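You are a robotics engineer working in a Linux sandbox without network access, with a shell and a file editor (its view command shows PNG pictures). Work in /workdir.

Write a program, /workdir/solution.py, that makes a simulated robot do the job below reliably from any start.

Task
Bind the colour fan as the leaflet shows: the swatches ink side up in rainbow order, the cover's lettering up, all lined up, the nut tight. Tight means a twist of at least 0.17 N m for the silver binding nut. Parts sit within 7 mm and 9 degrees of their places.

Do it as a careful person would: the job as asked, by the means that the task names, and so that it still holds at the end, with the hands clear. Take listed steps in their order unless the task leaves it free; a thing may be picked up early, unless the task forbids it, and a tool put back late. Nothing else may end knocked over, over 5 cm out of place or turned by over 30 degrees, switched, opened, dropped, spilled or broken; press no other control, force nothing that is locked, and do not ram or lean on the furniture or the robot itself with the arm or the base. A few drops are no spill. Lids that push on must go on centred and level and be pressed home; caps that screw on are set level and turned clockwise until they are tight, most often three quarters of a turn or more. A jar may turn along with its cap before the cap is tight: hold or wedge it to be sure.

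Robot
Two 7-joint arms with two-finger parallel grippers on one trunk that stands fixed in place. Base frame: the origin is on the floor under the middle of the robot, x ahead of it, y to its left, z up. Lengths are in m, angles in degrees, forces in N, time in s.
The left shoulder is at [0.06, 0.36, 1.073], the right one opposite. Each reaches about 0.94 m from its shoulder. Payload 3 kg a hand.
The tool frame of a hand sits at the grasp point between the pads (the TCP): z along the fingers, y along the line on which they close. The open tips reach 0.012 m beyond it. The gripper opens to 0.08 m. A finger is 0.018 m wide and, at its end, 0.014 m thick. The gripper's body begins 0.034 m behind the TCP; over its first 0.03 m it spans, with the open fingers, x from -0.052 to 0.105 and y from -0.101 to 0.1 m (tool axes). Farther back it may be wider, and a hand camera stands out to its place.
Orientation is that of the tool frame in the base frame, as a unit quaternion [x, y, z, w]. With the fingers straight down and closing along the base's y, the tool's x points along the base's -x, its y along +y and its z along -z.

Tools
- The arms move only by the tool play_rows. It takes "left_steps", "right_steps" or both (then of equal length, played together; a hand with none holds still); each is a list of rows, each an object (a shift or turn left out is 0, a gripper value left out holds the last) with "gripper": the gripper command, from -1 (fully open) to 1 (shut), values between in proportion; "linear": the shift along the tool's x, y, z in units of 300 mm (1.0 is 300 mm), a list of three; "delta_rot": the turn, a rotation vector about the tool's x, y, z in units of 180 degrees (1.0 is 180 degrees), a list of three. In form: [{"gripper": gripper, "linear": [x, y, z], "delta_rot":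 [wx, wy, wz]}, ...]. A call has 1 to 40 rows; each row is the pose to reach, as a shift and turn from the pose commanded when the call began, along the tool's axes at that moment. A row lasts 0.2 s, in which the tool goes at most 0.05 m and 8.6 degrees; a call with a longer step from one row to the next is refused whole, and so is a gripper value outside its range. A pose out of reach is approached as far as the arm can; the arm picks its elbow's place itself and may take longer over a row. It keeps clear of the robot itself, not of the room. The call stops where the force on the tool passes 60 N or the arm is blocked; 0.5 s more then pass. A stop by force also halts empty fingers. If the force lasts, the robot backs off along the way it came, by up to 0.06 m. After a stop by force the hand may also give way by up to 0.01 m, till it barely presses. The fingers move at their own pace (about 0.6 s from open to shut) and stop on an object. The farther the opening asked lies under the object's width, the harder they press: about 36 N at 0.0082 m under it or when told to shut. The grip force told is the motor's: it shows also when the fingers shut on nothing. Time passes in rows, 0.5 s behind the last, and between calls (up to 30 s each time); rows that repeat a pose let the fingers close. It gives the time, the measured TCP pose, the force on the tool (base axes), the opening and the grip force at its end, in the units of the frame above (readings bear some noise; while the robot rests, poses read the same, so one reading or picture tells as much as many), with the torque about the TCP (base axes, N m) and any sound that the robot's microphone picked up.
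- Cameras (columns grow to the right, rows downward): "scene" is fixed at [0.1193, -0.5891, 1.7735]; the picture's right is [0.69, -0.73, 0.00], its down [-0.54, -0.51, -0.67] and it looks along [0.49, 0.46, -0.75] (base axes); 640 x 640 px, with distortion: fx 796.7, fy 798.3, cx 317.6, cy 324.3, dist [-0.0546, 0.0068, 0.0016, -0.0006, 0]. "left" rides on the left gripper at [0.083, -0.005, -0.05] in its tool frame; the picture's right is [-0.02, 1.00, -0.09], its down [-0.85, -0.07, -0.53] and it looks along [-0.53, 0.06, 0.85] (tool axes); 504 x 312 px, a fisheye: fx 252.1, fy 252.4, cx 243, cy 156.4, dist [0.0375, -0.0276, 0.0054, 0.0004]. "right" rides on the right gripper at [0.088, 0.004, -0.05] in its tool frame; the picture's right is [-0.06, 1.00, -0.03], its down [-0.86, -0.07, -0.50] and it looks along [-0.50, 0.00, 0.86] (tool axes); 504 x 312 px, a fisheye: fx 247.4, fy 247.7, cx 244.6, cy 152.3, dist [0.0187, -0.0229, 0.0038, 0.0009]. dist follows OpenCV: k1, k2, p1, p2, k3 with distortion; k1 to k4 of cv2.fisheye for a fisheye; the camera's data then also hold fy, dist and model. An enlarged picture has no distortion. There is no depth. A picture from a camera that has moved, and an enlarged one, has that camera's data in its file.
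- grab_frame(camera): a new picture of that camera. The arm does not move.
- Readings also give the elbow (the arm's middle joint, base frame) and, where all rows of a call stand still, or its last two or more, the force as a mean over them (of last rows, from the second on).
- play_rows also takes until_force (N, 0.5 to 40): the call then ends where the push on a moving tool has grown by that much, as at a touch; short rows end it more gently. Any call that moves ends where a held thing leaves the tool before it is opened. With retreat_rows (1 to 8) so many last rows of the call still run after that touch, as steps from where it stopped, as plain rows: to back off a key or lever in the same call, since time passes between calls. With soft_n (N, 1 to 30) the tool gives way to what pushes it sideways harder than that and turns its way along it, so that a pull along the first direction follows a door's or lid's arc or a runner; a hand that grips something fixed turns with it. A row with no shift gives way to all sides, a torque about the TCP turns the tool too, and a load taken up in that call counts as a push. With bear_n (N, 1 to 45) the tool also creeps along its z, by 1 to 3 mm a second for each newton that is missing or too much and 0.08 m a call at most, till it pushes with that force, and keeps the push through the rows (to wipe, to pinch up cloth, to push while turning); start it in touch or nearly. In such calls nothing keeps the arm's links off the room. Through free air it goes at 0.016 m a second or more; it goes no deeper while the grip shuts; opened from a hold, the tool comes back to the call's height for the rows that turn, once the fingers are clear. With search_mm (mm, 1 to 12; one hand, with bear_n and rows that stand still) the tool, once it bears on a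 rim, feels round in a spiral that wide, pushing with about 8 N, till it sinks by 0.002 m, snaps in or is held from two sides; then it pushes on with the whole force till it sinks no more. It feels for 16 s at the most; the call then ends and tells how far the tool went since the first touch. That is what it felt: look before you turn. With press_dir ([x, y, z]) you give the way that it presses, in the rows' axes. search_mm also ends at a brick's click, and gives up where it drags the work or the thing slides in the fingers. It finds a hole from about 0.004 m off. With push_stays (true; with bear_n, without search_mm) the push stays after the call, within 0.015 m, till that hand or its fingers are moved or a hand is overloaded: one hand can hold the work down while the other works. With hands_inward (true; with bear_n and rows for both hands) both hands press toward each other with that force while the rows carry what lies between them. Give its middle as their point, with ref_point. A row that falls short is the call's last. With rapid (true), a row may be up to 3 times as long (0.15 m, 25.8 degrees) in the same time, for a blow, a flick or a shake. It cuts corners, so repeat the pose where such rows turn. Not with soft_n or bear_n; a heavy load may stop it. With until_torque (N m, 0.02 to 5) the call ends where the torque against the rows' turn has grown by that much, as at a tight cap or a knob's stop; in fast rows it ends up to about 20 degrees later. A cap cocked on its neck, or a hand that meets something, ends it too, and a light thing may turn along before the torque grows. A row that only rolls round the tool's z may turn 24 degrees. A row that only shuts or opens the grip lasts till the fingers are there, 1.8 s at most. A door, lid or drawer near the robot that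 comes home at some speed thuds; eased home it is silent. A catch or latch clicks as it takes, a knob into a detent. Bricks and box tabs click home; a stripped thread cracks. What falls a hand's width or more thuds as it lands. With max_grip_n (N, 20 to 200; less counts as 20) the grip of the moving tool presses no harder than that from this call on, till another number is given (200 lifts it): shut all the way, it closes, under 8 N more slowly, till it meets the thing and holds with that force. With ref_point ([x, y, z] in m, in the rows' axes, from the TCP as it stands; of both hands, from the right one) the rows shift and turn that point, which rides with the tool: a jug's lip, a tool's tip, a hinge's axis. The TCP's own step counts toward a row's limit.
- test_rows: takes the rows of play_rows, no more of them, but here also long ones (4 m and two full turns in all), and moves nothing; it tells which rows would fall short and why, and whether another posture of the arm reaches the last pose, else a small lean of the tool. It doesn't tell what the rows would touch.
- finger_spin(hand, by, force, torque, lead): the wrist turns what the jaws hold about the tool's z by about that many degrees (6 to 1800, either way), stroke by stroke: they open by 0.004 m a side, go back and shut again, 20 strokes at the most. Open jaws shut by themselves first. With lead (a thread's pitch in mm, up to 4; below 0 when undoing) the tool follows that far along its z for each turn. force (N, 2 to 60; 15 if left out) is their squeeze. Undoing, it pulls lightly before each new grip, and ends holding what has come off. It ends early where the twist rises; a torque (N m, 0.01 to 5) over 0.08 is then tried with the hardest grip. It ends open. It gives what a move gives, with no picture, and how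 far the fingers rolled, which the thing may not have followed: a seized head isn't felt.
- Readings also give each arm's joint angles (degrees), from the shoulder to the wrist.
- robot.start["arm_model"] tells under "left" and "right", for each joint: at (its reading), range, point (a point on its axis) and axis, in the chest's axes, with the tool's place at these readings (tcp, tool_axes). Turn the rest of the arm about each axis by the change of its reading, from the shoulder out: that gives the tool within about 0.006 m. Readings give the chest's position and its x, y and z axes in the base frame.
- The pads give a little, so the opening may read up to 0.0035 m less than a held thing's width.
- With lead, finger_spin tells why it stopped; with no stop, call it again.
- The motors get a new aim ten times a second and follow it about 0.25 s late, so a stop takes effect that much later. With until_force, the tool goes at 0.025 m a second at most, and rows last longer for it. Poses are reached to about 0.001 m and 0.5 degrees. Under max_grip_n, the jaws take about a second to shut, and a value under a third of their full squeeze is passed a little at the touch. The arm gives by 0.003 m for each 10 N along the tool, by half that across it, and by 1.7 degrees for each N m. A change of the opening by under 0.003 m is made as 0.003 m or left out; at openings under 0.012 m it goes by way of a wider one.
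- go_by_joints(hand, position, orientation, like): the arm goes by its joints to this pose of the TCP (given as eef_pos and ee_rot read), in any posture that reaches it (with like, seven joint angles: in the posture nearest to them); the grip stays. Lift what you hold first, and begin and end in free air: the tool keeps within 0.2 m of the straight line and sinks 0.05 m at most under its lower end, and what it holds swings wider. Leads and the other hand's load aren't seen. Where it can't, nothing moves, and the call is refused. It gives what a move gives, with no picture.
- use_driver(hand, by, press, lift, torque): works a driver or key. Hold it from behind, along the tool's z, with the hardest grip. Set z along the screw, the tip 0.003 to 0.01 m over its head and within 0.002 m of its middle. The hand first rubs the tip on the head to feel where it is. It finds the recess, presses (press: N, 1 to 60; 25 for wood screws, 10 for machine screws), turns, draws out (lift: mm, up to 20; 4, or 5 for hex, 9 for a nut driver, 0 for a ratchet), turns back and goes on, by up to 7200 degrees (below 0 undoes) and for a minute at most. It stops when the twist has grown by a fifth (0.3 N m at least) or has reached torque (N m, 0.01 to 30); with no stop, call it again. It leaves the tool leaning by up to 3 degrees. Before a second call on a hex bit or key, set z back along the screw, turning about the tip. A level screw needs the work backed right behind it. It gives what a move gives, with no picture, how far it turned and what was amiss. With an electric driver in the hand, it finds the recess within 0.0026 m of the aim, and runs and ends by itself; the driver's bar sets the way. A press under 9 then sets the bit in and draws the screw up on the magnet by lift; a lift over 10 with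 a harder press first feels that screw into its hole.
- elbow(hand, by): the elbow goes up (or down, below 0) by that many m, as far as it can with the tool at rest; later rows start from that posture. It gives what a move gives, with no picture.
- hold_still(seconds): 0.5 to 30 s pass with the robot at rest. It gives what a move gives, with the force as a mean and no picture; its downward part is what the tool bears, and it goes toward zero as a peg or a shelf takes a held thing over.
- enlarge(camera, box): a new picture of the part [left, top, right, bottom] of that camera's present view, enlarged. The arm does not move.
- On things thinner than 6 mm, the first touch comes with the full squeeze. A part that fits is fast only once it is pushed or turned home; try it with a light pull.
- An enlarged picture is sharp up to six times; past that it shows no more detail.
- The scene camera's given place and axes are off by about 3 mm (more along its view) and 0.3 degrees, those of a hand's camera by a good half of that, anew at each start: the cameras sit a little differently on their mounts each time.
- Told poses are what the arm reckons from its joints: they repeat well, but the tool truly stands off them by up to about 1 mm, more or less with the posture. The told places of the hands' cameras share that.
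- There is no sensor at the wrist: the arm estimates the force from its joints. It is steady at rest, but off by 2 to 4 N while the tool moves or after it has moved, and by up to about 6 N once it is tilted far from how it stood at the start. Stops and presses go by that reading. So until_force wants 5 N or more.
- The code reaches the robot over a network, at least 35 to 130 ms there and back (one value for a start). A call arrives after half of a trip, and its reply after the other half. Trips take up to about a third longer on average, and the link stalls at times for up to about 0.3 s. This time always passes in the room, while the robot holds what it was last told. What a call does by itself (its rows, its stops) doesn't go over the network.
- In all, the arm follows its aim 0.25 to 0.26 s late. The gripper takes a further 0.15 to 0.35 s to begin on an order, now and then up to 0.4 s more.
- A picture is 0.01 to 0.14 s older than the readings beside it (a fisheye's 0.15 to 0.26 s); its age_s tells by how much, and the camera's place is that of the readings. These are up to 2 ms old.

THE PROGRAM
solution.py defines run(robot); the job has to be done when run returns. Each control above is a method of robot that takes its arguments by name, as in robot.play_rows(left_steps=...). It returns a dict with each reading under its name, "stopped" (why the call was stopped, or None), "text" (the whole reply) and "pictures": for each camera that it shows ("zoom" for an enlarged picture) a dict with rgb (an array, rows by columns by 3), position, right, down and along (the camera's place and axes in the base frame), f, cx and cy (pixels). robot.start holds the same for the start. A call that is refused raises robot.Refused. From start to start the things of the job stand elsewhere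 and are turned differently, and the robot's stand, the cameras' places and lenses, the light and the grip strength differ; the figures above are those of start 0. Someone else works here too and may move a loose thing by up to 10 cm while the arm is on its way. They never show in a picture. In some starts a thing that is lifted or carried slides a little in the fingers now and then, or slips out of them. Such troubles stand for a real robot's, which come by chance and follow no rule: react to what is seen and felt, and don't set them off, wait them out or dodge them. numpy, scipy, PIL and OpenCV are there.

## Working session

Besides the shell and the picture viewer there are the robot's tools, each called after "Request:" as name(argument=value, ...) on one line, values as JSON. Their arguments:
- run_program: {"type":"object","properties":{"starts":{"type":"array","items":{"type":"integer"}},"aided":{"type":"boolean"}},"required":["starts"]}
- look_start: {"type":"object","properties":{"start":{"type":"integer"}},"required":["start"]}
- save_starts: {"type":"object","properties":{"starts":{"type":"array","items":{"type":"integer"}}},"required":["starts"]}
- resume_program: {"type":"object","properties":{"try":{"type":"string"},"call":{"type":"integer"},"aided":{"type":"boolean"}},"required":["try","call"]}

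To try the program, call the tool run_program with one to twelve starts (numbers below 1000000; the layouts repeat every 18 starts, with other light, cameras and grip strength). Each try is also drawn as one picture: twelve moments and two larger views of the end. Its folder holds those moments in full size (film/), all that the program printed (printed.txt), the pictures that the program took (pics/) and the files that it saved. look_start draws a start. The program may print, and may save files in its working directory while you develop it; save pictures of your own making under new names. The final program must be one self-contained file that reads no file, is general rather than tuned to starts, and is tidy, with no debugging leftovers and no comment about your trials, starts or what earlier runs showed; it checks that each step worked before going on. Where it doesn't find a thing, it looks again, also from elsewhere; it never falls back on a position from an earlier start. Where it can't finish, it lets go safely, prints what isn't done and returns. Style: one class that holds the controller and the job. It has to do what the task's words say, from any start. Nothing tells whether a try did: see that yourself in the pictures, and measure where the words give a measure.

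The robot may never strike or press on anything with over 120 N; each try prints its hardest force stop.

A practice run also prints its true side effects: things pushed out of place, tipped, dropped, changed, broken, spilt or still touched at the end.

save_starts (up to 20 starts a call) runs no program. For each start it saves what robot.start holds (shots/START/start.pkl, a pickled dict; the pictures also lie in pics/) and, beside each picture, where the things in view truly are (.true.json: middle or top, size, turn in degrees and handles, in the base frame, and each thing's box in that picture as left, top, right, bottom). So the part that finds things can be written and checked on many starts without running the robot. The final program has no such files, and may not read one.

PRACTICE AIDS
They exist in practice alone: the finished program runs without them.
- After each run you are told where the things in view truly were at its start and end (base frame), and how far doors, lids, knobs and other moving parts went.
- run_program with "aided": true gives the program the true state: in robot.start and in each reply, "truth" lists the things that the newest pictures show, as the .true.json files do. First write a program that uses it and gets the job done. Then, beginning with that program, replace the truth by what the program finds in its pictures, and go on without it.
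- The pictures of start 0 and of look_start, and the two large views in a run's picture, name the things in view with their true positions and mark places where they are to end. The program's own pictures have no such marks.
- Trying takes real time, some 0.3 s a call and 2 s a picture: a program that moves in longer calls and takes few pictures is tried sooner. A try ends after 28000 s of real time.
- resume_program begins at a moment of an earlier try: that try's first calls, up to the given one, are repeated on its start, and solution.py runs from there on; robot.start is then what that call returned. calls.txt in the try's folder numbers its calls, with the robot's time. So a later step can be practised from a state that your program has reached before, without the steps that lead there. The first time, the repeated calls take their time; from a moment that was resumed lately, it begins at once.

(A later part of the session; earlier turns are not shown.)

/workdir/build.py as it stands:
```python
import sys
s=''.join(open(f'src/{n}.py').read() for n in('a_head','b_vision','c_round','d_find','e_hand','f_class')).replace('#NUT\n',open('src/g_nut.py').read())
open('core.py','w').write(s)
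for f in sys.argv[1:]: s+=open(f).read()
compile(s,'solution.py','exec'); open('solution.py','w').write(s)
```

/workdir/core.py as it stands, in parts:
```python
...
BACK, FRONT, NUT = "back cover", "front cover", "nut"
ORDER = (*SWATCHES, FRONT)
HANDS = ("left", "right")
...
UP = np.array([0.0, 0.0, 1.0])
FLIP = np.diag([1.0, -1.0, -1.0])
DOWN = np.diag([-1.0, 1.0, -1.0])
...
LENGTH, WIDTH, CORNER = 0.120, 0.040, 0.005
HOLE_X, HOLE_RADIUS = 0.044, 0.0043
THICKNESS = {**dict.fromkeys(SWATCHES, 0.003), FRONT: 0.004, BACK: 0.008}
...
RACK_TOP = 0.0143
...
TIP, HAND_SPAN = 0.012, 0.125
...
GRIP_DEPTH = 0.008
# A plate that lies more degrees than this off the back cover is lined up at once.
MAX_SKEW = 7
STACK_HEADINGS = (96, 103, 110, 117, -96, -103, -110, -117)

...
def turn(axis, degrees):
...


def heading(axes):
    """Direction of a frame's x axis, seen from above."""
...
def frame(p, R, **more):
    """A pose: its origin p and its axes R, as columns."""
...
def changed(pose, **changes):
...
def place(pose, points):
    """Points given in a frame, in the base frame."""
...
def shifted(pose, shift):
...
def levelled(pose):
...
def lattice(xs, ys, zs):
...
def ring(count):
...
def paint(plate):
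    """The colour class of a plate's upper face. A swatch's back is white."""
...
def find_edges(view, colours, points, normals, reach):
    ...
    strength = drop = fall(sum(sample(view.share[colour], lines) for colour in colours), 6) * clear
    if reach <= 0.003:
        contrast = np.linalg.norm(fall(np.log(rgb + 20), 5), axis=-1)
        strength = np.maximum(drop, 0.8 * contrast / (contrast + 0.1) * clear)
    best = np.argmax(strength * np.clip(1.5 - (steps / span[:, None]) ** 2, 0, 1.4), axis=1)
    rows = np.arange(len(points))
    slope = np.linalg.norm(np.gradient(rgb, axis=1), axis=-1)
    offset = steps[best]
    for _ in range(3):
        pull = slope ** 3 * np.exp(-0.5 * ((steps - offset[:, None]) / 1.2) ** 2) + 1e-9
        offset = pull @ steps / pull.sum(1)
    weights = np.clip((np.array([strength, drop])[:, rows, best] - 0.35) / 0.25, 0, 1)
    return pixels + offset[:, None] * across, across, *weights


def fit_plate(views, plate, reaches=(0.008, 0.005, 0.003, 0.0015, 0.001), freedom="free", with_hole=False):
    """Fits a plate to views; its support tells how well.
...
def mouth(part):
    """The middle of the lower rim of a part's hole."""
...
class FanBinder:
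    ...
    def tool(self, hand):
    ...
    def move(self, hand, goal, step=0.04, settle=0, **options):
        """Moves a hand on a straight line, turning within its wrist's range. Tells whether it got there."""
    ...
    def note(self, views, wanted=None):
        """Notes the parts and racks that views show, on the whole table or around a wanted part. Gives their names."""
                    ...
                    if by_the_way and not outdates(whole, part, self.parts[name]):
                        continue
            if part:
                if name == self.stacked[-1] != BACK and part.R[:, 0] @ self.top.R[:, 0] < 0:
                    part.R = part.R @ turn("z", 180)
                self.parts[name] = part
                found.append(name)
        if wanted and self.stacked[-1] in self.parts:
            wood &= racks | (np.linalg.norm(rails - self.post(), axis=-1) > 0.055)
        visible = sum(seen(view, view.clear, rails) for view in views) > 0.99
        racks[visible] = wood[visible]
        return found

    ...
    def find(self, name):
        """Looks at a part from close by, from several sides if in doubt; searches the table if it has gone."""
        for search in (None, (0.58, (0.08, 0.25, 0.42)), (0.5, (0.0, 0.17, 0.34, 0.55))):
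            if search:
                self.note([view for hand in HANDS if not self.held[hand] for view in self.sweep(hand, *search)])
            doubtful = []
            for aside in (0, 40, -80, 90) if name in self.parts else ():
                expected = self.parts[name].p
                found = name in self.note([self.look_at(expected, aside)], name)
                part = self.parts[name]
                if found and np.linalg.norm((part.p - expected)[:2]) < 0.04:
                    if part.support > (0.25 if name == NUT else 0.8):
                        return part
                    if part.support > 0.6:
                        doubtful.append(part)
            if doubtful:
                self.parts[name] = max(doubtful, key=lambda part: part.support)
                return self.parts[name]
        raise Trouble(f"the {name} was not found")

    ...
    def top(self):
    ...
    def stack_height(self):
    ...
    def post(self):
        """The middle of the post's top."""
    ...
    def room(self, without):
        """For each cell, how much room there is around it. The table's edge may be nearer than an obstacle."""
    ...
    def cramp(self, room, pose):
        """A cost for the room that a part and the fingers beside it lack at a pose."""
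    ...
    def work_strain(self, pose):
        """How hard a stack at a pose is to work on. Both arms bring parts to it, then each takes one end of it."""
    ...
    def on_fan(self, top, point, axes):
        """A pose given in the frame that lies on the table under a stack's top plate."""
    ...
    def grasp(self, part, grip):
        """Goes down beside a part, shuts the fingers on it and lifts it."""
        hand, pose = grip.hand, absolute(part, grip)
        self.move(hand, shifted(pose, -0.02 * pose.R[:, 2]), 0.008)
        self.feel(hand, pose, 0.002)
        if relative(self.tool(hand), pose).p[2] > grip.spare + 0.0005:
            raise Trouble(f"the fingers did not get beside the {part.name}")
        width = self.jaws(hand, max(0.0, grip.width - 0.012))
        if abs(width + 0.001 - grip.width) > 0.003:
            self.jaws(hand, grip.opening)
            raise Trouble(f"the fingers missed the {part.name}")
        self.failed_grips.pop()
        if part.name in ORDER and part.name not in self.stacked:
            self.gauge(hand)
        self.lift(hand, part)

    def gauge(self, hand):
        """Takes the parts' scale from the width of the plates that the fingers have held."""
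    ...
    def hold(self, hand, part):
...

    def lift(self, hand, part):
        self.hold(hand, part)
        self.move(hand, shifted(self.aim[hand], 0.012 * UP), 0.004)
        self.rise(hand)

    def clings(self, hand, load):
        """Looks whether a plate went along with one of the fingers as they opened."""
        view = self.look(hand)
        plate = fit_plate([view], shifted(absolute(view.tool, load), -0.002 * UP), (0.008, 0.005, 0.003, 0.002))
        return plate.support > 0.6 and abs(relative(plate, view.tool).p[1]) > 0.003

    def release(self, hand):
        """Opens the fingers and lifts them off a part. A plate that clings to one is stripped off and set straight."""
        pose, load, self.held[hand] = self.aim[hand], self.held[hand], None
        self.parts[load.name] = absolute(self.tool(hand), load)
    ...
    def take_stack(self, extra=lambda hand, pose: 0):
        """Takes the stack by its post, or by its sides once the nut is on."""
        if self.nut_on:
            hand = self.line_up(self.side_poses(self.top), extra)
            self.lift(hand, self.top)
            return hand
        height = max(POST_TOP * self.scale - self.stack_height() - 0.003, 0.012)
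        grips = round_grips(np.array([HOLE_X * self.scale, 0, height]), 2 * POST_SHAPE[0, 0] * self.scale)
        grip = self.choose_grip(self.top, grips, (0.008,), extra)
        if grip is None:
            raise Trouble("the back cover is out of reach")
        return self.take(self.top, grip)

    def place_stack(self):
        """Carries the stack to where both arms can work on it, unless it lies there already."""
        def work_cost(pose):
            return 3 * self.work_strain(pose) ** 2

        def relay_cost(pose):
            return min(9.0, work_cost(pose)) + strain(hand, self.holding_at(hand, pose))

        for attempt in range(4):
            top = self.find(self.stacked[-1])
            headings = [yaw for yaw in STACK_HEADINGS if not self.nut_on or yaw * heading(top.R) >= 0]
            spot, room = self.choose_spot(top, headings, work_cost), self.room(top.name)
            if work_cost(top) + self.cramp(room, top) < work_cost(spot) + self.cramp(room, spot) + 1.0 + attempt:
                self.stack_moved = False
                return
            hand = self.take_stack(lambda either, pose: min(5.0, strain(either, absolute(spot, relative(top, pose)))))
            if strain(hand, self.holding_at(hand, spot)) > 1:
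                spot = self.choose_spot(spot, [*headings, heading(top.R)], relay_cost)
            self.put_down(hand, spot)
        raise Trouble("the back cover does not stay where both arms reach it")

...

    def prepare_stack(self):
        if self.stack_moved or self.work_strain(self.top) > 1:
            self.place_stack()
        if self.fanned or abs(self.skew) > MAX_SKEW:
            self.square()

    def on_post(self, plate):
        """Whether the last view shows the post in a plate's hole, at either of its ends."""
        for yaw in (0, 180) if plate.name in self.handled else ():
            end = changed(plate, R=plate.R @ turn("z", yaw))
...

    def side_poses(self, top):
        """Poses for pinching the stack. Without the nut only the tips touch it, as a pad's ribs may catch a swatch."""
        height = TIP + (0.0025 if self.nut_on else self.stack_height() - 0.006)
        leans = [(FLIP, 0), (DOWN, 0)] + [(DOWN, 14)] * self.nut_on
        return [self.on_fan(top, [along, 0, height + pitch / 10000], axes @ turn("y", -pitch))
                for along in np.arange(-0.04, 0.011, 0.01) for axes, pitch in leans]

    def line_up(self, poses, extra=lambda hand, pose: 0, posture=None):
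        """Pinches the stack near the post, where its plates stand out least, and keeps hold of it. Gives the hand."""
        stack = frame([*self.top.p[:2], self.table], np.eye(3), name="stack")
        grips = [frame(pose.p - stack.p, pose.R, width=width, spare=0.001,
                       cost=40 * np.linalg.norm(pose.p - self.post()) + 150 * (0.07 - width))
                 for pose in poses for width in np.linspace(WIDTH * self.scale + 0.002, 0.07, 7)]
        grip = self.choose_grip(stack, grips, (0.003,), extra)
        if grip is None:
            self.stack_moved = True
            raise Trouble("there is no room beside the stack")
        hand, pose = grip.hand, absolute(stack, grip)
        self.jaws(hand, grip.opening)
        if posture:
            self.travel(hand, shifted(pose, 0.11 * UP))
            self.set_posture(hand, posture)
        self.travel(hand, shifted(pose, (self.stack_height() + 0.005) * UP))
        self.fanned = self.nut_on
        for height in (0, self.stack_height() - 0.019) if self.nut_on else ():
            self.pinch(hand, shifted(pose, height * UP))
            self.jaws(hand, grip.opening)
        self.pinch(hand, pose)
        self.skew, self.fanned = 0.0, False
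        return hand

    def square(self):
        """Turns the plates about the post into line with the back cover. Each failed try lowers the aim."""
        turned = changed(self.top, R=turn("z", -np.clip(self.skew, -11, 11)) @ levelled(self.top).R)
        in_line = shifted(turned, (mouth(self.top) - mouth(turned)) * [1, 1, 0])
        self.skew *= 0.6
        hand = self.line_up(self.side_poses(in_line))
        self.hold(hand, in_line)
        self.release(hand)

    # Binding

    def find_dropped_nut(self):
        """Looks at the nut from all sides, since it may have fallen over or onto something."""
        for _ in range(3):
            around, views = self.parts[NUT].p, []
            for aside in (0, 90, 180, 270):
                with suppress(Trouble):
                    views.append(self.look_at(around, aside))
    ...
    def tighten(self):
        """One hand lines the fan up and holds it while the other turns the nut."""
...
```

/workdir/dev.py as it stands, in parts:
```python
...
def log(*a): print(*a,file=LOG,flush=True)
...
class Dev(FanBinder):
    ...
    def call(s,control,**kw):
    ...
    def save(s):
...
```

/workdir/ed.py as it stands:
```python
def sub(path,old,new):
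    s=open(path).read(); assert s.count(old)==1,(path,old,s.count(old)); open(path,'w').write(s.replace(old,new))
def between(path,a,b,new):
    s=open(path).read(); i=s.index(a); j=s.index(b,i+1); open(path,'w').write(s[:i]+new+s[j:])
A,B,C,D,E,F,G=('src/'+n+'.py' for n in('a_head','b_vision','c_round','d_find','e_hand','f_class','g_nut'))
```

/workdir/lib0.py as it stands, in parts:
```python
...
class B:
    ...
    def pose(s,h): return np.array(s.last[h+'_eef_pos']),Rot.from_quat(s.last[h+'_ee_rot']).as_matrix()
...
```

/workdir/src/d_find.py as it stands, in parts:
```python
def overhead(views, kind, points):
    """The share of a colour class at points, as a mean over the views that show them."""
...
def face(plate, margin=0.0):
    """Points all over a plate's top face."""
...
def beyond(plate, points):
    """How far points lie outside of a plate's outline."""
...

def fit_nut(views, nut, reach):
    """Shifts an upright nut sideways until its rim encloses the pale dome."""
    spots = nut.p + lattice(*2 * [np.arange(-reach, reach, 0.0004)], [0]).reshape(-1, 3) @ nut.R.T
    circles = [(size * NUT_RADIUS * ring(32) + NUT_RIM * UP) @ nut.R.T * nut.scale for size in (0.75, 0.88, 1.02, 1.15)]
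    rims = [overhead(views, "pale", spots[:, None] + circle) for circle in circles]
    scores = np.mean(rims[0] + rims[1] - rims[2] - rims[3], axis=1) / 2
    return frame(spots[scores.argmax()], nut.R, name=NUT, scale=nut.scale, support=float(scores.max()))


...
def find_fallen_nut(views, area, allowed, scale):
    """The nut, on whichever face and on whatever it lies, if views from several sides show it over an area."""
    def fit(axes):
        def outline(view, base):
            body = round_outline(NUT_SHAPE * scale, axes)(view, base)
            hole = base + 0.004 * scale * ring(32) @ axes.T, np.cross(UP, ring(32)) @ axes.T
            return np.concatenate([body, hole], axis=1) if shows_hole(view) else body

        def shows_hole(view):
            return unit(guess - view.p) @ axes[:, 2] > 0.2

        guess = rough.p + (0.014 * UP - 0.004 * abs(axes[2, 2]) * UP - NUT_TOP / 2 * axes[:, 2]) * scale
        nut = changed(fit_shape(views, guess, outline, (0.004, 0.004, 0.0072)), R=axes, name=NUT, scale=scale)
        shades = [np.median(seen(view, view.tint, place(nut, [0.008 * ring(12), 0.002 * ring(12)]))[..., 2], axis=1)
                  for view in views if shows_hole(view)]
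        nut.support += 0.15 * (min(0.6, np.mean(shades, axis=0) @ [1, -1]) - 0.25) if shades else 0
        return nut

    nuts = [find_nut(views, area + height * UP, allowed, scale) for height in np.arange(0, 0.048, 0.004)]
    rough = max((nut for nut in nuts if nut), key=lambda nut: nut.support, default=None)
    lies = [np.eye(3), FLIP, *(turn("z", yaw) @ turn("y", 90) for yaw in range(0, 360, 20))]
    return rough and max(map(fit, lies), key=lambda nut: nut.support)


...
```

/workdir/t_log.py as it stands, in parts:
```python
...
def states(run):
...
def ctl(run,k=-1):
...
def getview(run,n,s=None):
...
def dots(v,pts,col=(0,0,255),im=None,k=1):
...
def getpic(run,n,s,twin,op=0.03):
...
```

```bash
cd /workdir && python3 - <<'E'
from ed import *
sub(D,'''    def fit(axes):
        def outline(view, base):''','''    def fit(rough, axes):
        def outline(view, base):''')
sub(D,'''    rough = max((nut for nut in nuts if nut), key=lambda nut: nut.support, default=None)
''','''    spots = []
    for spot in sorted(filter(None, nuts), key=lambda nut: -nut.support):
        if all(np.linalg.norm(spot.p - better.p) > 0.02 for better in spots):
            spots.append(spot)
''')
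sub(D,'''    return rough and max(map(fit, lies), key=lambda nut: nut.support)''','''    return max((fit(spot, axes) for spot in spots[:3] for axes in lies), key=lambda nut: nut.support, default=None)''')
sub(F,'''        for search in (None, (0.58,''','''        sure, likely, sightings = (0.25, 0.15, 2) if name == NUT else (0.8, 0.6, 1)
        for search in (None, (0.58,''')
sub(F,'''                    if part.support > (0.25 if name == NUT else 0.8):
                        return part
                    if part.support > 0.6:
                        doubtful.append(part)
            if doubtful:''','''                    if part.support > sure:
                        return part
                    if part.support > likely:
                        doubtful.append(part)
            if len(doubtful) >= sightings:''')
E
python3 build.py >/dev/null; time python3 t_177.py | head -2;  P=runs/063_start178/pics; python3 mont.py 5 320 $(for n in 261 265 303 305 309 339 341 345 372 374 378 385 391 394 406 409 413 420 423 427; do echo $P/${n}_zoom.png; done)
```

```text
(478, 480, 482, 484) (array([732., 190., 755.]), array([-0.17, -0.98,  0.  ]), 0.2259742884818501)
(552, 554, 556, 558) (array([732., 190., 755.]), array([-0.17, -0.98,  0.  ]), 0.3943428145510518)
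real	0m11.280s
user	0m11.548s
sys	0m0.273s
```

View /workdir/view/m.png

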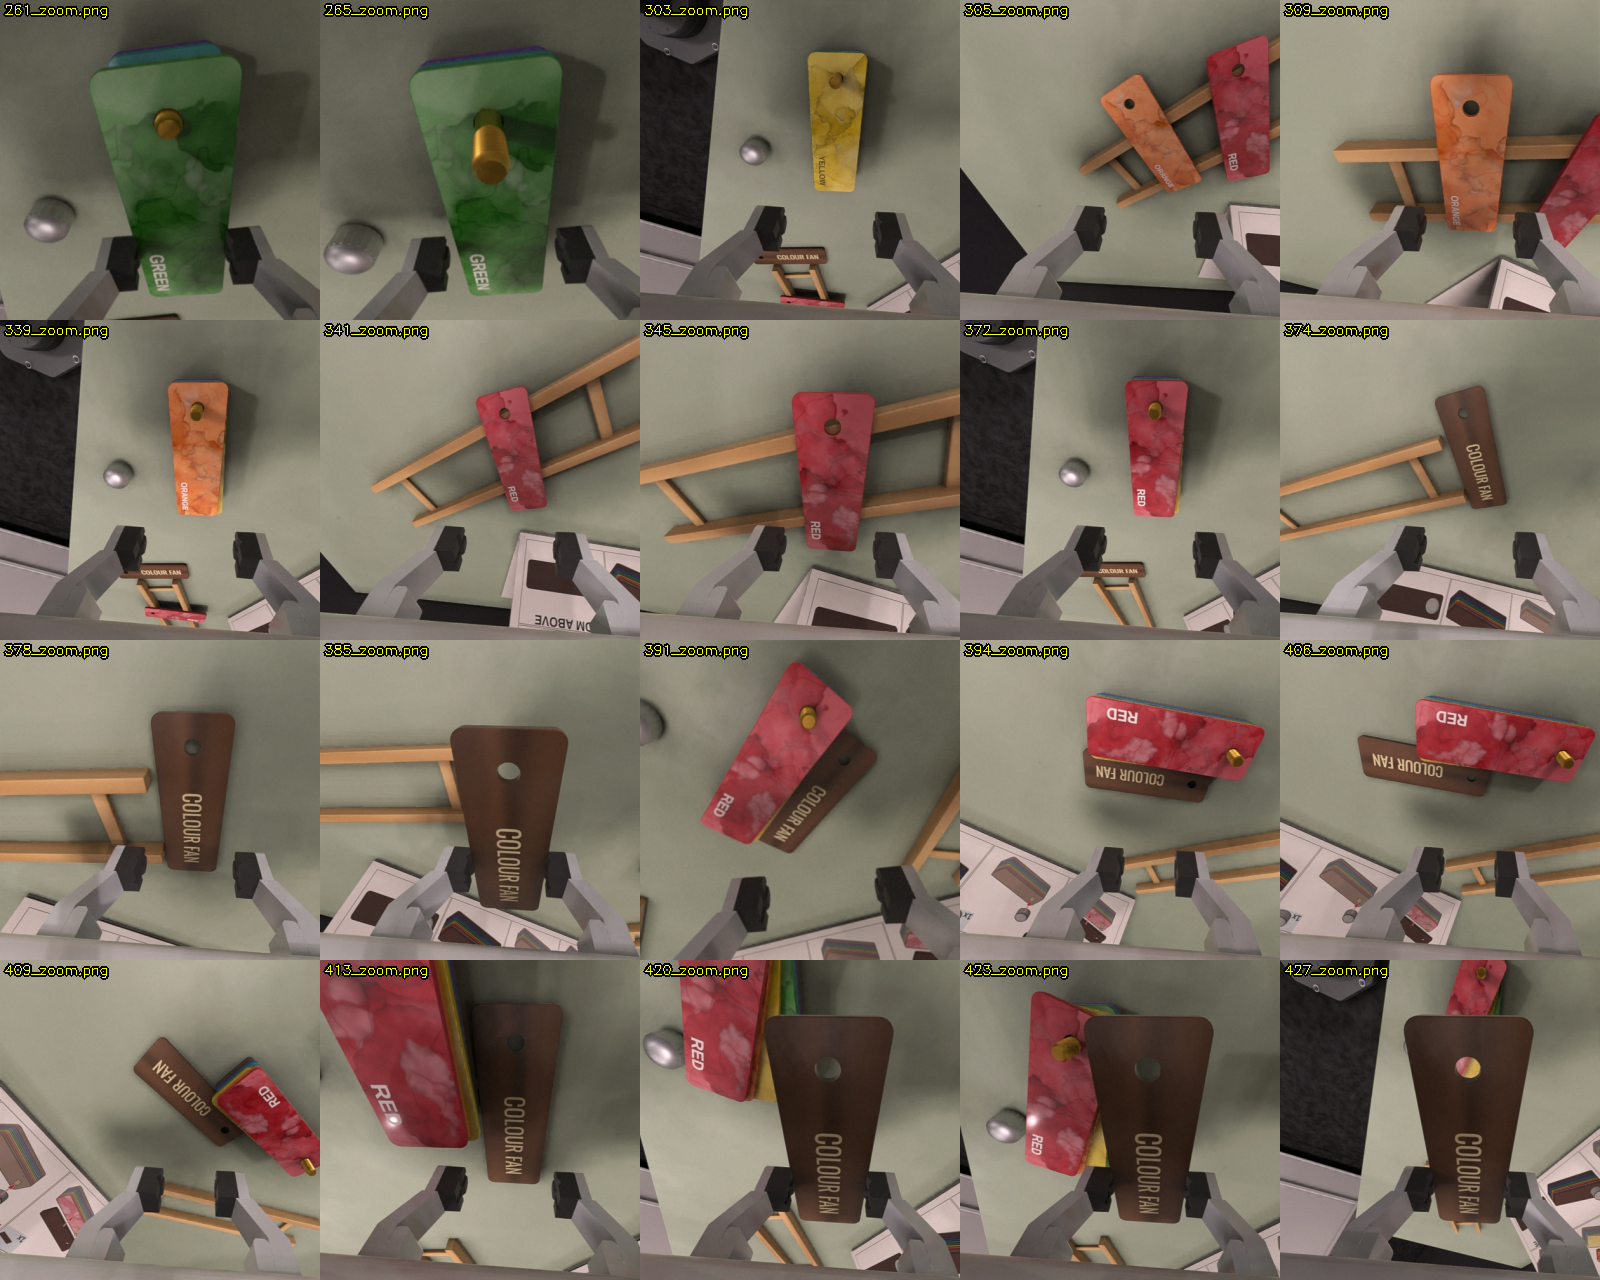

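```bash
cd /workdir && P=runs/063_start178/pics; python3 mont.py 5 320 $(for n in 437 441 443 449 466 471 487 491 505 510 525 528 532 546 550 566 571 584 857 861; do echo $P/${n}_zoom.png; done)
```

```text
(no output)
```

View /workdir/view/m.png

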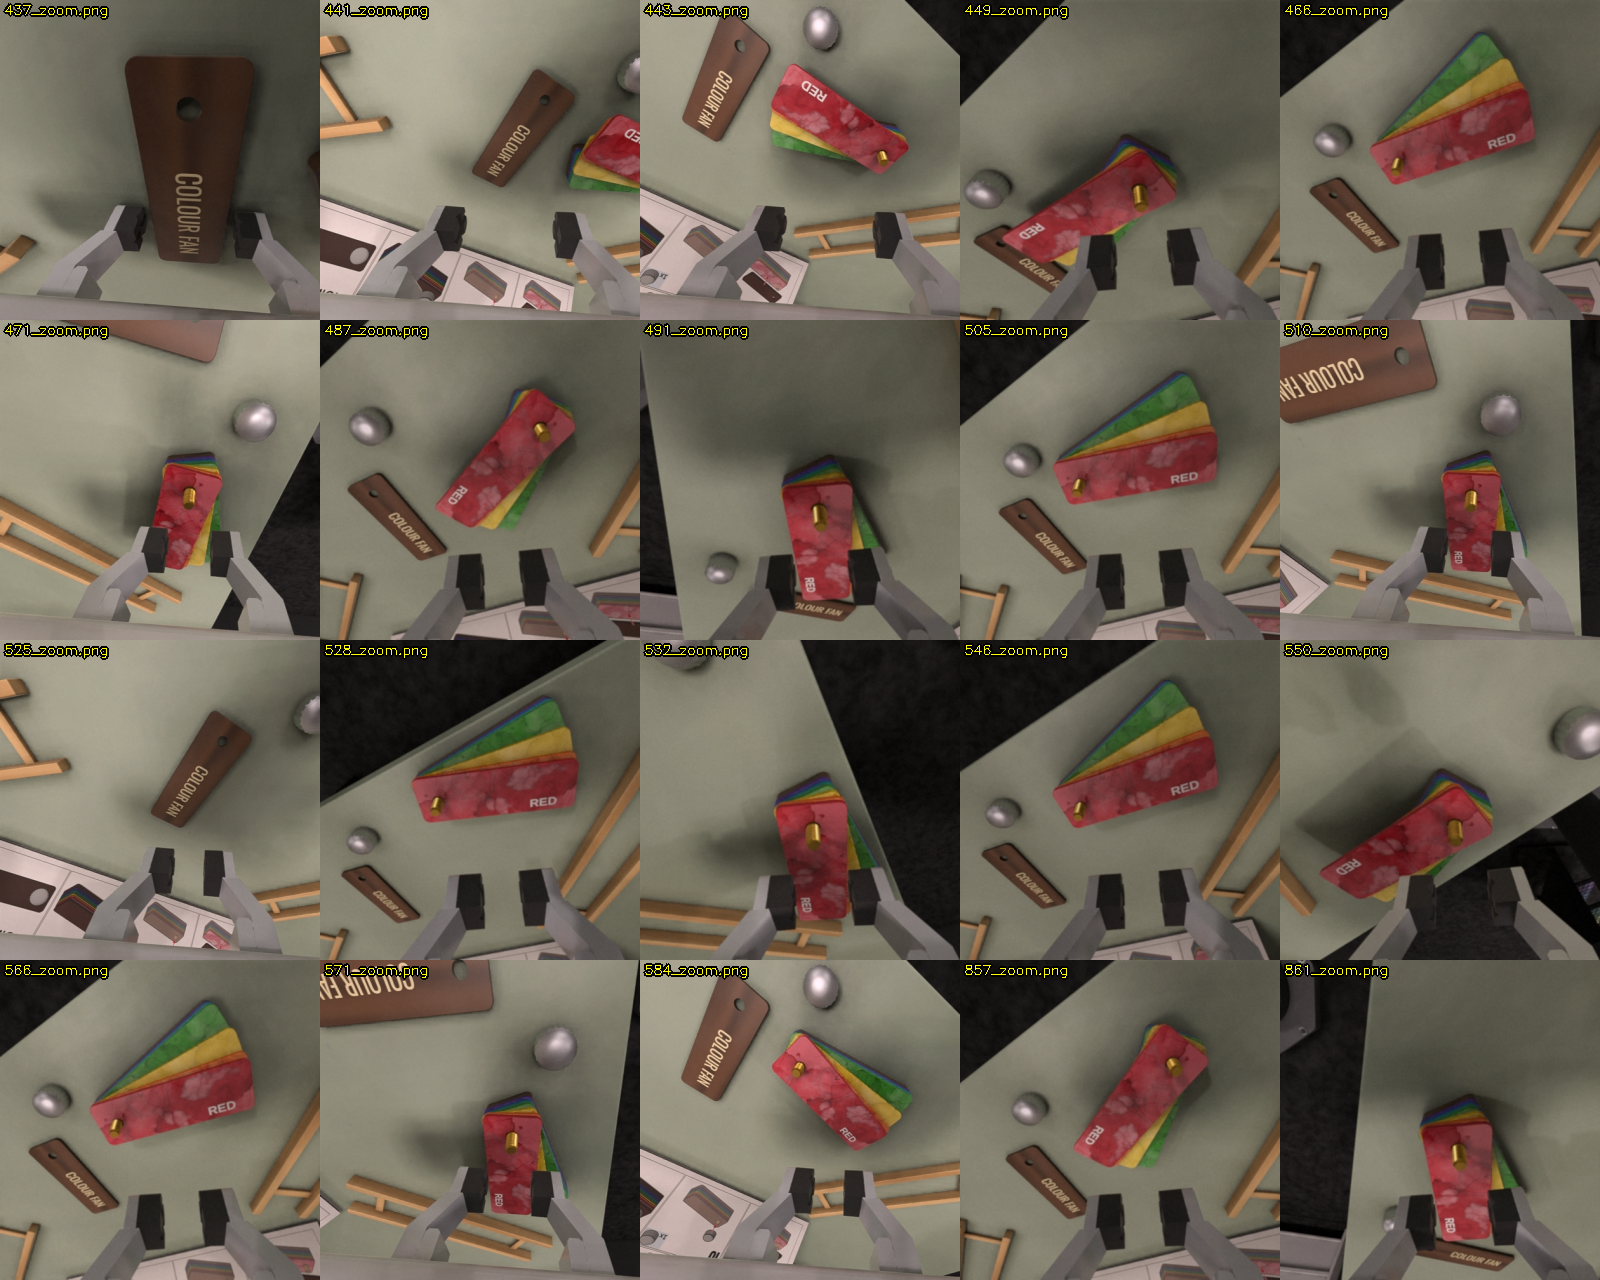

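```bash
cd /workdir && cat > t_178.py <<'E'
from t_log import *
st=states('064_start178'); k=[i for i,x in enumerate(st) if x['stacked'][-1]=='red'][0]
s=ctl('064_start178',k); P=lambda n,op=0.017:getpic('063_start178',n,s,'064_start178',op)
for n,h in ((466,-110),(487,90),(505,-110),(584,-80)):
    v=P(n); s.parts['red']=changed(s.top,p=np.array([*v.tool.p[:2],s.top.p[2]]),R=turn('z',h)); before=s.racks.copy()
    s.note([v],'red'); new=s.area[s.racks&~before]
    print(n,np.round(s.top.p*1e3),round(heading(s.top.R)),'new rack cells',len(new),np.round(np.median((new-s.top.p)@s.top.R,0)*1e3) if len(new) else '','cramp',round(s.cramp(s.room('red'),s.top),1),'strain',round(s.work_strain(s.top),2))
E
python3 t_178.py; grep -n "def beyond" -A8 src/*.py; grep -n "def overhead" -A8 src/*.py; grep -n "def face" -A6 src/*.py
```

```text
466 [664.  29. 775.] -103 new rack cells 225 [-82. 115. -30.] cramp 5.3 strain 0.04
487 [696.   2. 775.] 106 new rack cells 28 [ -11. -157.  -30.] cramp 4.8 strain 0.26
505 [669.  18. 775.] -114 new rack cells 29 [-110.   94.  -30.] cramp 5.7 strain 0.18
584 [685.  -9. 775.] -110 new rack cells 140 [-154.  -13.  -30.] cramp 5.8 strain 0.11
src/d_find.py:29:def beyond(plate, points):
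src/d_find.py-30-    """How far points lie outside of a plate's outline."""
src/d_find.py-31-    return (np.abs((points - plate.p) @ plate.R)[..., :2] - np.array([LENGTH, WIDTH]) * plate.scale / 2).max(-1)
src/d_find.py-32-
src/d_find.py-33-
src/d_find.py-34-def showing(views, points, part=0.4):
src/d_find.py-35-    return [view for view in views if seen(view, view.clear, points).mean() > part]
src/d_find.py-36-
src/d_find.py-37-
src/d_find.py:3:def overhead(views, kind, points):
src/d_find.py-4-    """The share of a colour class at points, as a mean over the views that show them."""
src/d_find.py-5-    pixels = [project(view, points) for view in views]
src/d_find.py-6-    total = sum(sample(view.share[kind] * view.clear, at) for view, at in zip(views, pixels))
src/d_find.py-7-    return total / np.maximum(sum(sample(view.clear, at) for view, at in zip(views, pixels)), 0.5)
src/d_find.py-8-
src/d_find.py-9-
src/d_find.py-10-def swatch_level(views, area):
src/d_find.py-11-    """The height at which the views agree best about where the swatches' colours are."""
src/d_find.py:22:def face(plate, margin=0.0):
src/d_find.py-23-    """Points all over a plate's top face."""
src/d_find.py-24-    halves = np.array([LENGTH, WIDTH]) * plate.scale / 2 + margin
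src/d_find.py-25-    xs, ys = (np.linspace(-half, half, round(half / 0.002) + 1) for half in halves)
src/d_find.py-26-    return place(plate, lattice(xs, ys, [0]).reshape(-1, 3))
src/d_find.py-27-
src/d_find.py-28-
```

```bash
cd /workdir && cat >> t_178.py <<'E'
    near=s.area[s.racks]; near=near[np.linalg.norm((near-s.post())[:,:2],axis=1)<0.13]; print('   near',len(near),np.round((near-s.top.p)@s.top.R*1e3)[::max(1,len(near)//6),:2].tolist())
    if n==466: dots(v,s.area[s.racks]+RACK_TOP*UP); im=v.im
cv2.imwrite('view/m.png',im)
E
python3 t_178.py
```

```text
466 [664.  29. 775.] -103 new rack cells 225 [-82. 115. -30.] cramp 5.3 strain 0.04
   near 3 [[-8.0, -26.0], [-11.0, -27.0], [-13.0, -28.0]]
487 [696.   2. 775.] 106 new rack cells 28 [ -11. -157.  -30.] cramp 4.8 strain 0.26
   near 179 [[162.0, -36.0], [103.0, -78.0], [83.0, -94.0], [80.0, -106.0], [59.0, -112.0], [59.0, -122.0], [42.0, -129.0]]
505 [669.  18. 775.] -114 new rack cells 29 [-110.   94.  -30.] cramp 5.7 strain 0.18
   near 4 [[-14.0, -28.0], [-15.0, -25.0], [33.0, 97.0], [32.0, 100.0]]
584 [685.  -9. 775.] -110 new rack cells 140 [-154.  -13.  -30.] cramp 5.8 strain 0.11
   near 9 [[-12.0, -27.0], [-15.0, -28.0], [-18.0, -29.0], [-16.0, -25.0], [-19.0, -26.0], [-22.0, -27.0], [-62.0, -39.0], [-65.0, -33.0], [-66.0, -30.0]]
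```

```bash
cd /workdir && python3 - <<'E'
from ed import *
sub(F,"wood &= racks | (np.linalg.norm(rails - self.post(), axis=-1) > 0.055)","wood &= racks | (np.linalg.norm(rails - self.post(), axis=-1) > LENGTH * self.scale)")
sub(F,"self.cramp(room, spot) + 1.0 + attempt:","self.cramp(room, spot) + (1, 2, 6, 30)[attempt]:")
sub(F,"        for attempt in range(4):\n            top = self.find(self.stacked[-1])","        for allowance in (1, 2, 6, 30):\n            top = self.find(self.stacked[-1])")
sub(F,"+ (1, 2, 6, 30)[attempt]:","+ allowance:")
sub(F,'''        if part.name in ORDER and part.name not in self.stacked:
            self.gauge(hand)
        self.lift(hand, part)
''','''        self.hold(hand, part)
        if part.name in ORDER and part.name not in self.stacked:
            self.gauge(hand)
            self.draw_clear(hand, part)
        self.lift(hand)

    def draw_clear(self, hand, plate):
        """Draws a plate in hand away from the foot of the stack, whose upper plates may stand out over it."""
        low = face(plate)[face(plate)[:, 2] < self.top.p[2] - 0.004]
        if beyond(self.top, low).min(initial=np.inf) < 0.008:
            way = max(0.012 * ring(12), key=lambda way: beyond(self.top, low + way).min())
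            self.move(hand, shifted(self.aim[hand], way + 0.003 * UP), 0.003, until_force=8)
''')
sub(F,'''    def lift(self, hand, part):
        self.hold(hand, part)
''','''    def lift(self, hand):
''')
sub(F,'''            hand = self.line_up(self.side_poses(self.top), extra)
            self.lift(hand, self.top)
            return hand
''','''            hand = self.grip_sides(np.mean(fan_spread(self.last_view, self.top, self.stacked)), extra)
            self.lift(hand)
            return hand
''')
sub(F,'''    def prepare_stack(self):
        if self.stack_moved or self.work_strain(self.top) > 1:
            self.place_stack()
        if self.fanned or abs(self.skew) > MAX_SKEW:
            self.square()
''','''    def prepare_stack(self):
        """Puts a stack that has moved back, and turns a top plate that lies askew toward the back cover."""
        if self.stack_moved or self.work_strain(self.top) > 1:
            self.place_stack()
        if abs(self.skew) > MAX_SKEW:
            # Each try that fails lowers the aim, since all plates are lined up in the end anyway.
            swing, self.skew = -np.clip(self.skew, -11, 11), 0.6 * self.skew
            self.release(self.grip_sides(swing))
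''')
s=open(G).read()
a=s.index('    def side_poses(self, top):'); b=s.index('    def line_up(')
s=s[:a]+s[b:]
a=s.index('    def square(self):'); b=s.index('    # Binding')
s=s[:a]+'''    def grip_sides(self, swing, extra=lambda hand, pose: 0):
        """Pinches the plates into a line that lies so many degrees off the top one. Gives the hand.

        Without the nut only the fingers' tips touch the stack, as the bumps on a pad may catch a swatch.
        """
        turned = changed(self.top, R=turn("z", swing) @ levelled(self.top).R)
        in_line = shifted(turned, (mouth(self.top) - mouth(turned)) * [1, 1, 0])
        height = TIP + (0.0025 if self.nut_on else self.stack_height() - 0.006)
        leans = [(FLIP, 0), (DOWN, 0)] + [(DOWN, 14)] * self.nut_on
        hand = self.line_up([self.on_fan(in_line, [along, 0, height + pitch / 10000], axes @ turn("y", -pitch))
                             for along in np.arange(-0.04, 0.021, 0.01) for axes, pitch in leans], extra)
        self.hold(hand, in_line)
        return hand

'''+s[b:]
open(G,'w').write(s)
sub(G,'''        """Pinches the stack near the post, where its plates stand out least, and keeps hold of it. Gives the hand."""''','''        """Pinches the stack, best at a short lever from the post, and keeps hold of it. Gives the hand."""''')
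sub(G,"cost=40 * np.linalg.norm(pose.p - self.post()) + 150 * (0.07 - width))","cost=40 * abs(np.linalg.norm((pose.p - self.post())[:2]) - 0.036) + 150 * (0.07 - width))")
sub(G,'''        self.place_stack()
        self.prepare_stack()
        self.tighten()
''','''        for _ in range(3):
            self.place_stack()
            spread = fan_spread(self.last_view, self.top, self.stacked)
            if not self.fanned and np.ptp(spread) < MAX_SPREAD:
                break
            self.release(self.grip_sides(np.mean(spread)))
        self.tighten()
''')
sub(A,'''# A plate that lies more degrees than this off the back cover is lined up at once.
MAX_SKEW = 7
''','''# Degrees by which a new plate may lie off the back cover, and the fan be spread before it is held by its end.
MAX_SKEW, MAX_SPREAD = 7, 11
''')
sub(D,'''def fit_nut(views, nut, reach):''','''def fan_spread(view, top, names):
    """The least and the greatest angle by which a plate of a stack is seen to lie off its top plate."""
    angles, found, depth = np.arange(-70, 71), [0], 0.0
    for name in reversed(names):
        for side in (-1, 1):
            edge = lattice(np.arange(-0.095, -0.04, 0.004), side * (WIDTH / 2 + np.array([-0.001, 0.003])), [-depth])
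            points = place(top, ([edge[:, :, 0] @ turn("z", -angle) for angle in angles] + HOLE_X * AHEAD) * top.scale)
            contrast = overhead([view], paint(changed(top, name=name)), points).mean(1) @ [1, -1]
            found += [angles[contrast.argmax()]] * int(contrast.max() > 0.5)
        depth += THICKNESS[name]
    return min(found), max(found)


def fit_nut(views, nut, reach):''')
sub(D,"+ HOLE_X * AHEAD) * top.scale)","+ hole) * top.scale)")
sub(D,"angles, found, depth = np.arange(-70, 71), [0], 0.0","angles, hole, found, depth = np.arange(-70, 71), np.array([HOLE_X, 0, 0]), [0], 0.0")
E
python3 build.py; grep -n "square\|side_poses" src/*.py dev.py x_*.py; sed -n 70,100p dev.py; cat > t_178.py <<'E'
from t_log import *
import re,glob
st=states('064_start178'); k=[i for i,x in enumerate(st) if x['stacked'][-1]=='red'][0]
s=ctl('064_start178',k); P=lambda n,op=0.017:getpic('063_start178',n,s,'064_start178',op)
for n,h in ((372,100),(391,100),(443,100),(466,-110),(487,90),(505,-110),(584,-80)):
    v=P(n); s.parts['red']=changed(s.top,p=np.array([*v.tool.p[:2],s.top.p[2]]),R=turn('z',h))
    s.note([v],'red'); print(n,fan_spread(v,s.top,s.stacked),round(s.cramp(s.room('red'),s.top),1))
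for f in sorted(glob.glob('runs/05[238]*/log.txt')+glob.glob('runs/06[04]*/log.txt')):
    run=f[5:-8]; L=open(f).read()
    if 'TIGHTEN' not in L: continue
    L=L[:L.index('TIGHTEN')]; m=re.findall(r'find -> <front cover\[(\S+) (\S+) (\S+)\] h(\S+) .*> v(\d+)',L)[-1]
    s=ctl(run); v=getview(run,int(m[4]),s); top=changed(s.top,p=np.array(m[:3],float)/1e3,R=turn('z',float(m[3])))
    print(run,*fan_spread(v,top,s.stacked),re.findall('YAWS.*',L)[-1:])
E
python3 t_178.py
```

```text
src/e_hand.py:53:    """Whether a part lies square enough in the hand, and a plate with its hole in view."""
dev.py:76:OPEN=('take','put_down','push','fetch','place_stack','thread','add_plate','square','seat','tighten','bind','press_down','screw','turn_over','right_nut','fetch_nut','clear_away')
x_skew.py:8:    def square(s):
x_skew.py:9:        super().square(); s.T={}
        if name=='check_load': more=show(s.held[a[0]])
        if name[:4]=='find' and (a or [NUT])[0] in s.T: t=s.T[(a or [NUT])[0]]; more=f"true {t['centre']} {wrap(t['yaw']+180)} {t['tilt']}"
        if name=='sight_post': more=show(s.top)+mm(place(s.top,[HOLE_X*s.scale,0,0]))
        if r is not None and not (name=='choose_grip' and sys._getframe(2).f_code.co_name in('prospect','clearing_cost')): log(' '*s.depth+name,'->',show(r),f'v{s.n}',more)
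        return r
    setattr(Dev,name,g)
OPEN=('take','put_down','push','fetch','place_stack','thread','add_plate','square','seat','tighten','bind','press_down','screw','turn_over','right_nut','fetch_nut','clear_away')
for _n in OPEN+('find','find_dropped_nut','nut_gap','nut_is_on','sight_cover','choose_grip','choose_spot','check_load','sight_post','on_post','fan_comes_along','look_at_laid','clearing_cost','clings'):
    if hasattr(Dev,_n): traced(_n)
def run(robot):
    t=time.time(); d=Dev(robot)
    try: d.run()
    except Exception: log('CRASH',traceback.format_exc()); d.save()
    log('END',d.reading['clock'],round(time.time()-t),round(time.process_time()),d.stacked)
372 (np.int64(-1), np.int64(1)) 0.0
391 (np.int64(-1), 0) 5.9
443 (np.int64(-1), np.int64(23)) 2.1
466 (0, np.int64(24)) 0.0
487 (np.int64(-1), np.int64(22)) 0.0
505 (0, np.int64(24)) 0.0
584 (0, np.int64(24)) 0.2
052_start149 -2 0 []
052_start150 -2 1 []
052_start151 -1 5 []
052_start152 -1 2 []
052_start154 0 3 []
052_start155 -8 3 []
052_start156 -2 0 []
052_start158 0 3 []
052_start159 -2 1 []
052_start160 -3 0 []
053_start153 0 2 []
053_start157 0 3 []
053_start161 -2 1 []
053_start162 -5 0 []
053_start163 -2 1 []
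053_start164 -2 2 []
053_start165 -8 1 []
053_start166 0 2 []
053_start167 -4 0 []
053_start168 -4 0 []
053_start169 -2 5 []
058_start155 -11 1 ['YAWS [75.0, 74.0, 74.0, 75.0, 73.0]']
058_start159 -1 1 ['YAWS [-76.0, -77.0, -82.0, -82.0, -73.0, -73.0, -72.0, -72.0, -68.0]']
058_start163 -2 0 ['YAWS [-75.0, -76.0, -76.0, -76.0, -77.0, -80.0, -78.0, -76.0, -65.0]']
058_start170 -22 0 ['YAWS [71.0, 80.0, 78.0, 64.0, 80.0, 86.0, 80.0, 77.0, 85.0]']
060_start159 -1 0 ['YAWS [-95.0, -85.0, -92.0, -92.0, -90.0, -90.0, -88.0, -89.0, -88.0]']
060_start171 0 3 ['YAWS [72.0, 73.0, 78.0, 78.0, 77.0, 77.0, 79.0, 78.0, 78.0]']
060_start172 -7 2 ['YAWS [71.0, 71.0, 71.0, 76.0, 77.0, 77.0, 77.0, 76.0, 77.0]']
064_start177 -1 7 []
064_start178 -2 1 []
```

```bash
cd /workdir && sed -i "s/'add_plate','square',/'add_plate','grip_sides',/" dev.py && cat > x_skew.py <<'E'

MAX_SKEW=99
class Skewed(Dev):
    def thread(s,hand):
        super().thread(hand); n=len(s.stacked)
        if n==1: s.sign=1 if int(s.table*1e4)%2 else -1; s.k=(0.8,1.0,1.2)[int(s.table*1e5)%3]
        if n in (2,4,6,8):
            a={2:6,4:8,6:10,8:6}[n]*s.sign*s.k; c=s.post(); t=s.aim[hand]; R=turn('z',a)
            s.move(hand,shifted(t,0.002*UP)); s.move(hand,frame(c+R@(t.p-c)+0.002*UP,R@t.R),0.002); log('SKEWED',a)
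    def grip_sides(s,*a):
        r=super().grip_sides(*a); s.T={}
        for h in HANDS: s.call('grab_frame',camera=h)
        log('YAWS',[s.T[n]['yaw'] for n in s.stacked if n in s.T]); return r
def run(robot):
    d=Skewed(robot); Dev.t0+=200
    try: d.run()
    except Exception: log('CRASH',traceback.format_exc()); d.save()
    log('END',d.reading['clock'],d.stacked)
E
python3 build.py dev.py x_skew.py
```

```text
(no output)
```

Request:
run_program(starts=[170,178,174,175], aided=true)

```text
start 170: the program ran to its end; ended at 821 s after 563 calls; force stops 0; side effects: none; picture: runs/065_start170/film.png
truly, at the start (base frame, m): fan back cover middle [0.635, 0.196, 0.76], turned -35.0 degrees; purple swatch middle [0.802, 0.298, 0.755], turned 168.0 degrees; blue swatch middle [0.763, 0.153, 0.755], turned 157.0 degrees; teal swatch middle [0.825, 0.369, 0.755], turned 165.0 degrees; green swatch middle [0.83, -0.269, 0.755], turned -168.0 degrees; yellow swatch middle [0.783, -0.042, 0.755], turned -171.0 degrees; orange swatch middle [0.815, -0.196, 0.755], turned 16.0 degrees; red swatch middle [0.779, 0.218, 0.755], turned -11.0 degrees; fan front cover middle [0.803, -0.123, 0.755], turned 172.0 degrees; silver binding nut middle [0.64, -0.315, 0.747], turned 98.0 degrees; drying rack middle [0.813, -0.155, 0.746], turned -79.0 degrees
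truly, at the end (base frame, m): fan back cover middle [0.651, 0.075, 0.76], turned 34.0 degrees; purple swatch middle [0.65, 0.074, 0.748], turned 33.0 degrees; blue swatch middle [0.645, 0.08, 0.753], turned 45.0 degrees; teal swatch middle [0.645, 0.08, 0.756], turned 45.0 degrees; green swatch middle [0.633, 0.089, 0.756], turned 66.0 degrees; yellow swatch middle [0.639, 0.086, 0.76], turned 56.0 degrees; orange swatch middle [0.624, 0.092, 0.76], turned 80.0 degrees; red swatch middle [0.619, 0.093, 0.762], turned 86.0 degrees; fan front cover middle [0.619, 0.093, 0.766], turned 86.0 degrees; silver binding nut middle [0.616, 0.051, 0.785], turned -3.0 degrees; drying rack middle [0.797, 0.258, 0.746], turned -106.0 degrees; drying rack middle [0.813, -0.155, 0.746], turned -79.0 degrees; colour fan leaflet middle [1.0, -0.032, 0.876], turned -89.0 degrees
Stopped because there is no room beside the stack. Not done: binding the fan with the nut.

start 178: the program ran to its end; ended at 878 s after 612 calls; force stops 0; side effects: none; picture: runs/065_start178/film.png
truly, at the start (base frame, m): fan back cover middle [0.77, -0.087, 0.767], turned 62.0 degrees; purple swatch middle [0.766, 0.201, 0.759], turned 13.0 degrees; blue swatch middle [0.761, 0.271, 0.754], turned 11.0 degrees; teal swatch middle [0.805, 0.063, 0.757], turned 11.0 degrees; green swatch middle [0.78, 0.114, 0.759], turned 12.0 degrees; yellow swatch middle [0.713, -0.315, 0.759], turned 32.0 degrees; orange swatch middle [0.782, -0.437, 0.759], turned 25.0 degrees; red swatch middle [0.767, -0.361, 0.759], turned 14.0 degrees; fan front cover middle [0.689, -0.244, 0.746], turned 26.0 degrees; silver binding nut middle [0.615, -0.064, 0.754], turned -150.0 degrees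; drying rack middle [0.773, -0.386, 0.751], turned -61.0 degrees; drying rack middle [0.788, 0.144, 0.751], turned -43.0 degrees
truly, at the end (base frame, m): fan back cover middle [0.679, 0.005, 0.767], turned -75.0 degrees; purple swatch middle [0.678, 0.006, 0.755], turned -75.0 degrees; blue swatch middle [0.679, 0.004, 0.758], turned -75.0 degrees; teal swatch middle [0.679, 0.004, 0.761], turned -75.0 degrees; green swatch middle [0.679, 0.004, 0.764], turned -75.0 degrees; yellow swatch middle [0.679, 0.004, 0.767], turned -75.0 degrees; orange swatch middle [0.678, 0.005, 0.77], turned -75.0 degrees; red swatch middle [0.678, 0.005, 0.773], turned -75.0 degrees; fan front cover middle [0.678, 0.005, 0.777], turned -76.0 degrees; silver binding nut middle [0.667, 0.049, 0.788], turned 42.0 degrees; drying rack middle [0.773, -0.386, 0.751], turned -61.0 degrees

start 174: the program ran to its end; ended at 721 s after 575 calls; force stops 0; side effects: none; picture: runs/065_start174/film.png
truly, at the start (base frame, m): fan back cover middle [0.633, -0.168, 0.759], turned 50.0 degrees; purple swatch middle [0.78, -0.211, 0.754], turned 15.0 degrees; blue swatch middle [0.655, 0.196, 0.754], turned -1.0 degrees; teal swatch middle [0.662, 0.269, 0.754], turned -176.0 degrees; green swatch middle [0.665, 0.343, 0.754], turned 1.0 degrees; yellow swatch middle [0.777, -0.275, 0.754], turned 7.0 degrees; orange swatch middle [0.769, -0.132, 0.754], turned 7.0 degrees; red swatch middle [0.774, -0.062, 0.754], turned 0.0 degrees; fan front cover middle [0.648, 0.126, 0.754], turned 10.0 degrees; silver binding nut middle [0.711, 0.061, 0.746], turned -147.0 degrees; drying rack middle [0.659, 0.233, 0.745], turned -97.0 degrees; drying rack middle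 [0.778, -0.17, 0.745], turned -87.0 degrees
truly, at the end (base frame, m): fan back cover middle [0.607, -0.112, 0.758], turned -77.0 degrees; purple swatch middle [0.606, -0.111, 0.747], turned -77.0 degrees; blue swatch middle [0.607, -0.112, 0.75], turned -77.0 degrees; teal swatch middle [0.607, -0.112, 0.753], turned -77.0 degrees; green swatch middle [0.607, -0.112, 0.755], turned -77.0 degrees; yellow swatch middle [0.607, -0.112, 0.758], turned -77.0 degrees; orange swatch middle [0.607, -0.112, 0.761], turned -77.0 degrees; red swatch middle [0.606, -0.111, 0.764], turned -77.0 degrees; fan front cover middle [0.606, -0.111, 0.767], turned -77.0 degrees; silver binding nut middle [0.598, -0.071, 0.778], turned 175.0 degrees; drying rack middle [0.659, 0.233, 0.745], turned -97.0 degrees

start 175: the program ran to its end; ended at 630 s after 457 calls; force stops 0; side effects: none; picture: runs/065_start175/film.png
truly, at the start (base frame, m): fan back cover middle [0.755, 0.019, 0.757], turned 41.0 degrees; purple swatch middle [0.778, 0.286, 0.751], turned -15.0 degrees; blue swatch middle [0.803, 0.439, 0.751], turned 173.0 degrees; teal swatch middle [0.773, -0.186, 0.751], turned 145.0 degrees; green swatch middle [0.806, -0.118, 0.751], turned 135.0 degrees; yellow swatch middle [0.736, -0.246, 0.751], turned 142.0 degrees; orange swatch middle [0.701, -0.322, 0.751], turned 171.0 degrees; red swatch middle [0.768, 0.208, 0.751], turned -172.0 degrees; fan front cover middle [0.789, 0.358, 0.752], turned 146.0 degrees; silver binding nut middle [0.672, 0.211, 0.744], turned -13.0 degrees; drying rack middle [0.757, -0.22, 0.743], turned -118.0 degrees
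truly, at the end (base frame, m): fan back cover middle [0.646, 0.0, 0.757], turned -101.0 degrees; purple swatch middle [0.645, -0.001, 0.746], turned -102.0 degrees; blue swatch middle [0.648, 0.0, 0.748], turned -97.0 degrees; teal swatch middle [0.648, 0.0, 0.751], turned -97.0 degrees; green swatch middle [0.656, -0.001, 0.754], turned -87.0 degrees; yellow swatch middle [0.656, -0.001, 0.756], turned -85.0 degrees; orange swatch middle [0.667, 0.001, 0.759], turned -70.0 degrees; red swatch middle [0.67, 0.002, 0.762], turned -66.0 degrees; fan front cover middle [0.675, 0.006, 0.765], turned -57.0 degrees; silver binding nut middle [0.654, 0.04, 0.783], turned 104.0 degrees; drying rack middle [0.757, -0.22, 0.743], turned -118.0 degrees; colour fan leaflet middle [1.034, 0.033, 0.872], turned -78.0 degrees; drying rack middle [0.793, 0.325, 0.743], turned -99.0 degrees
```

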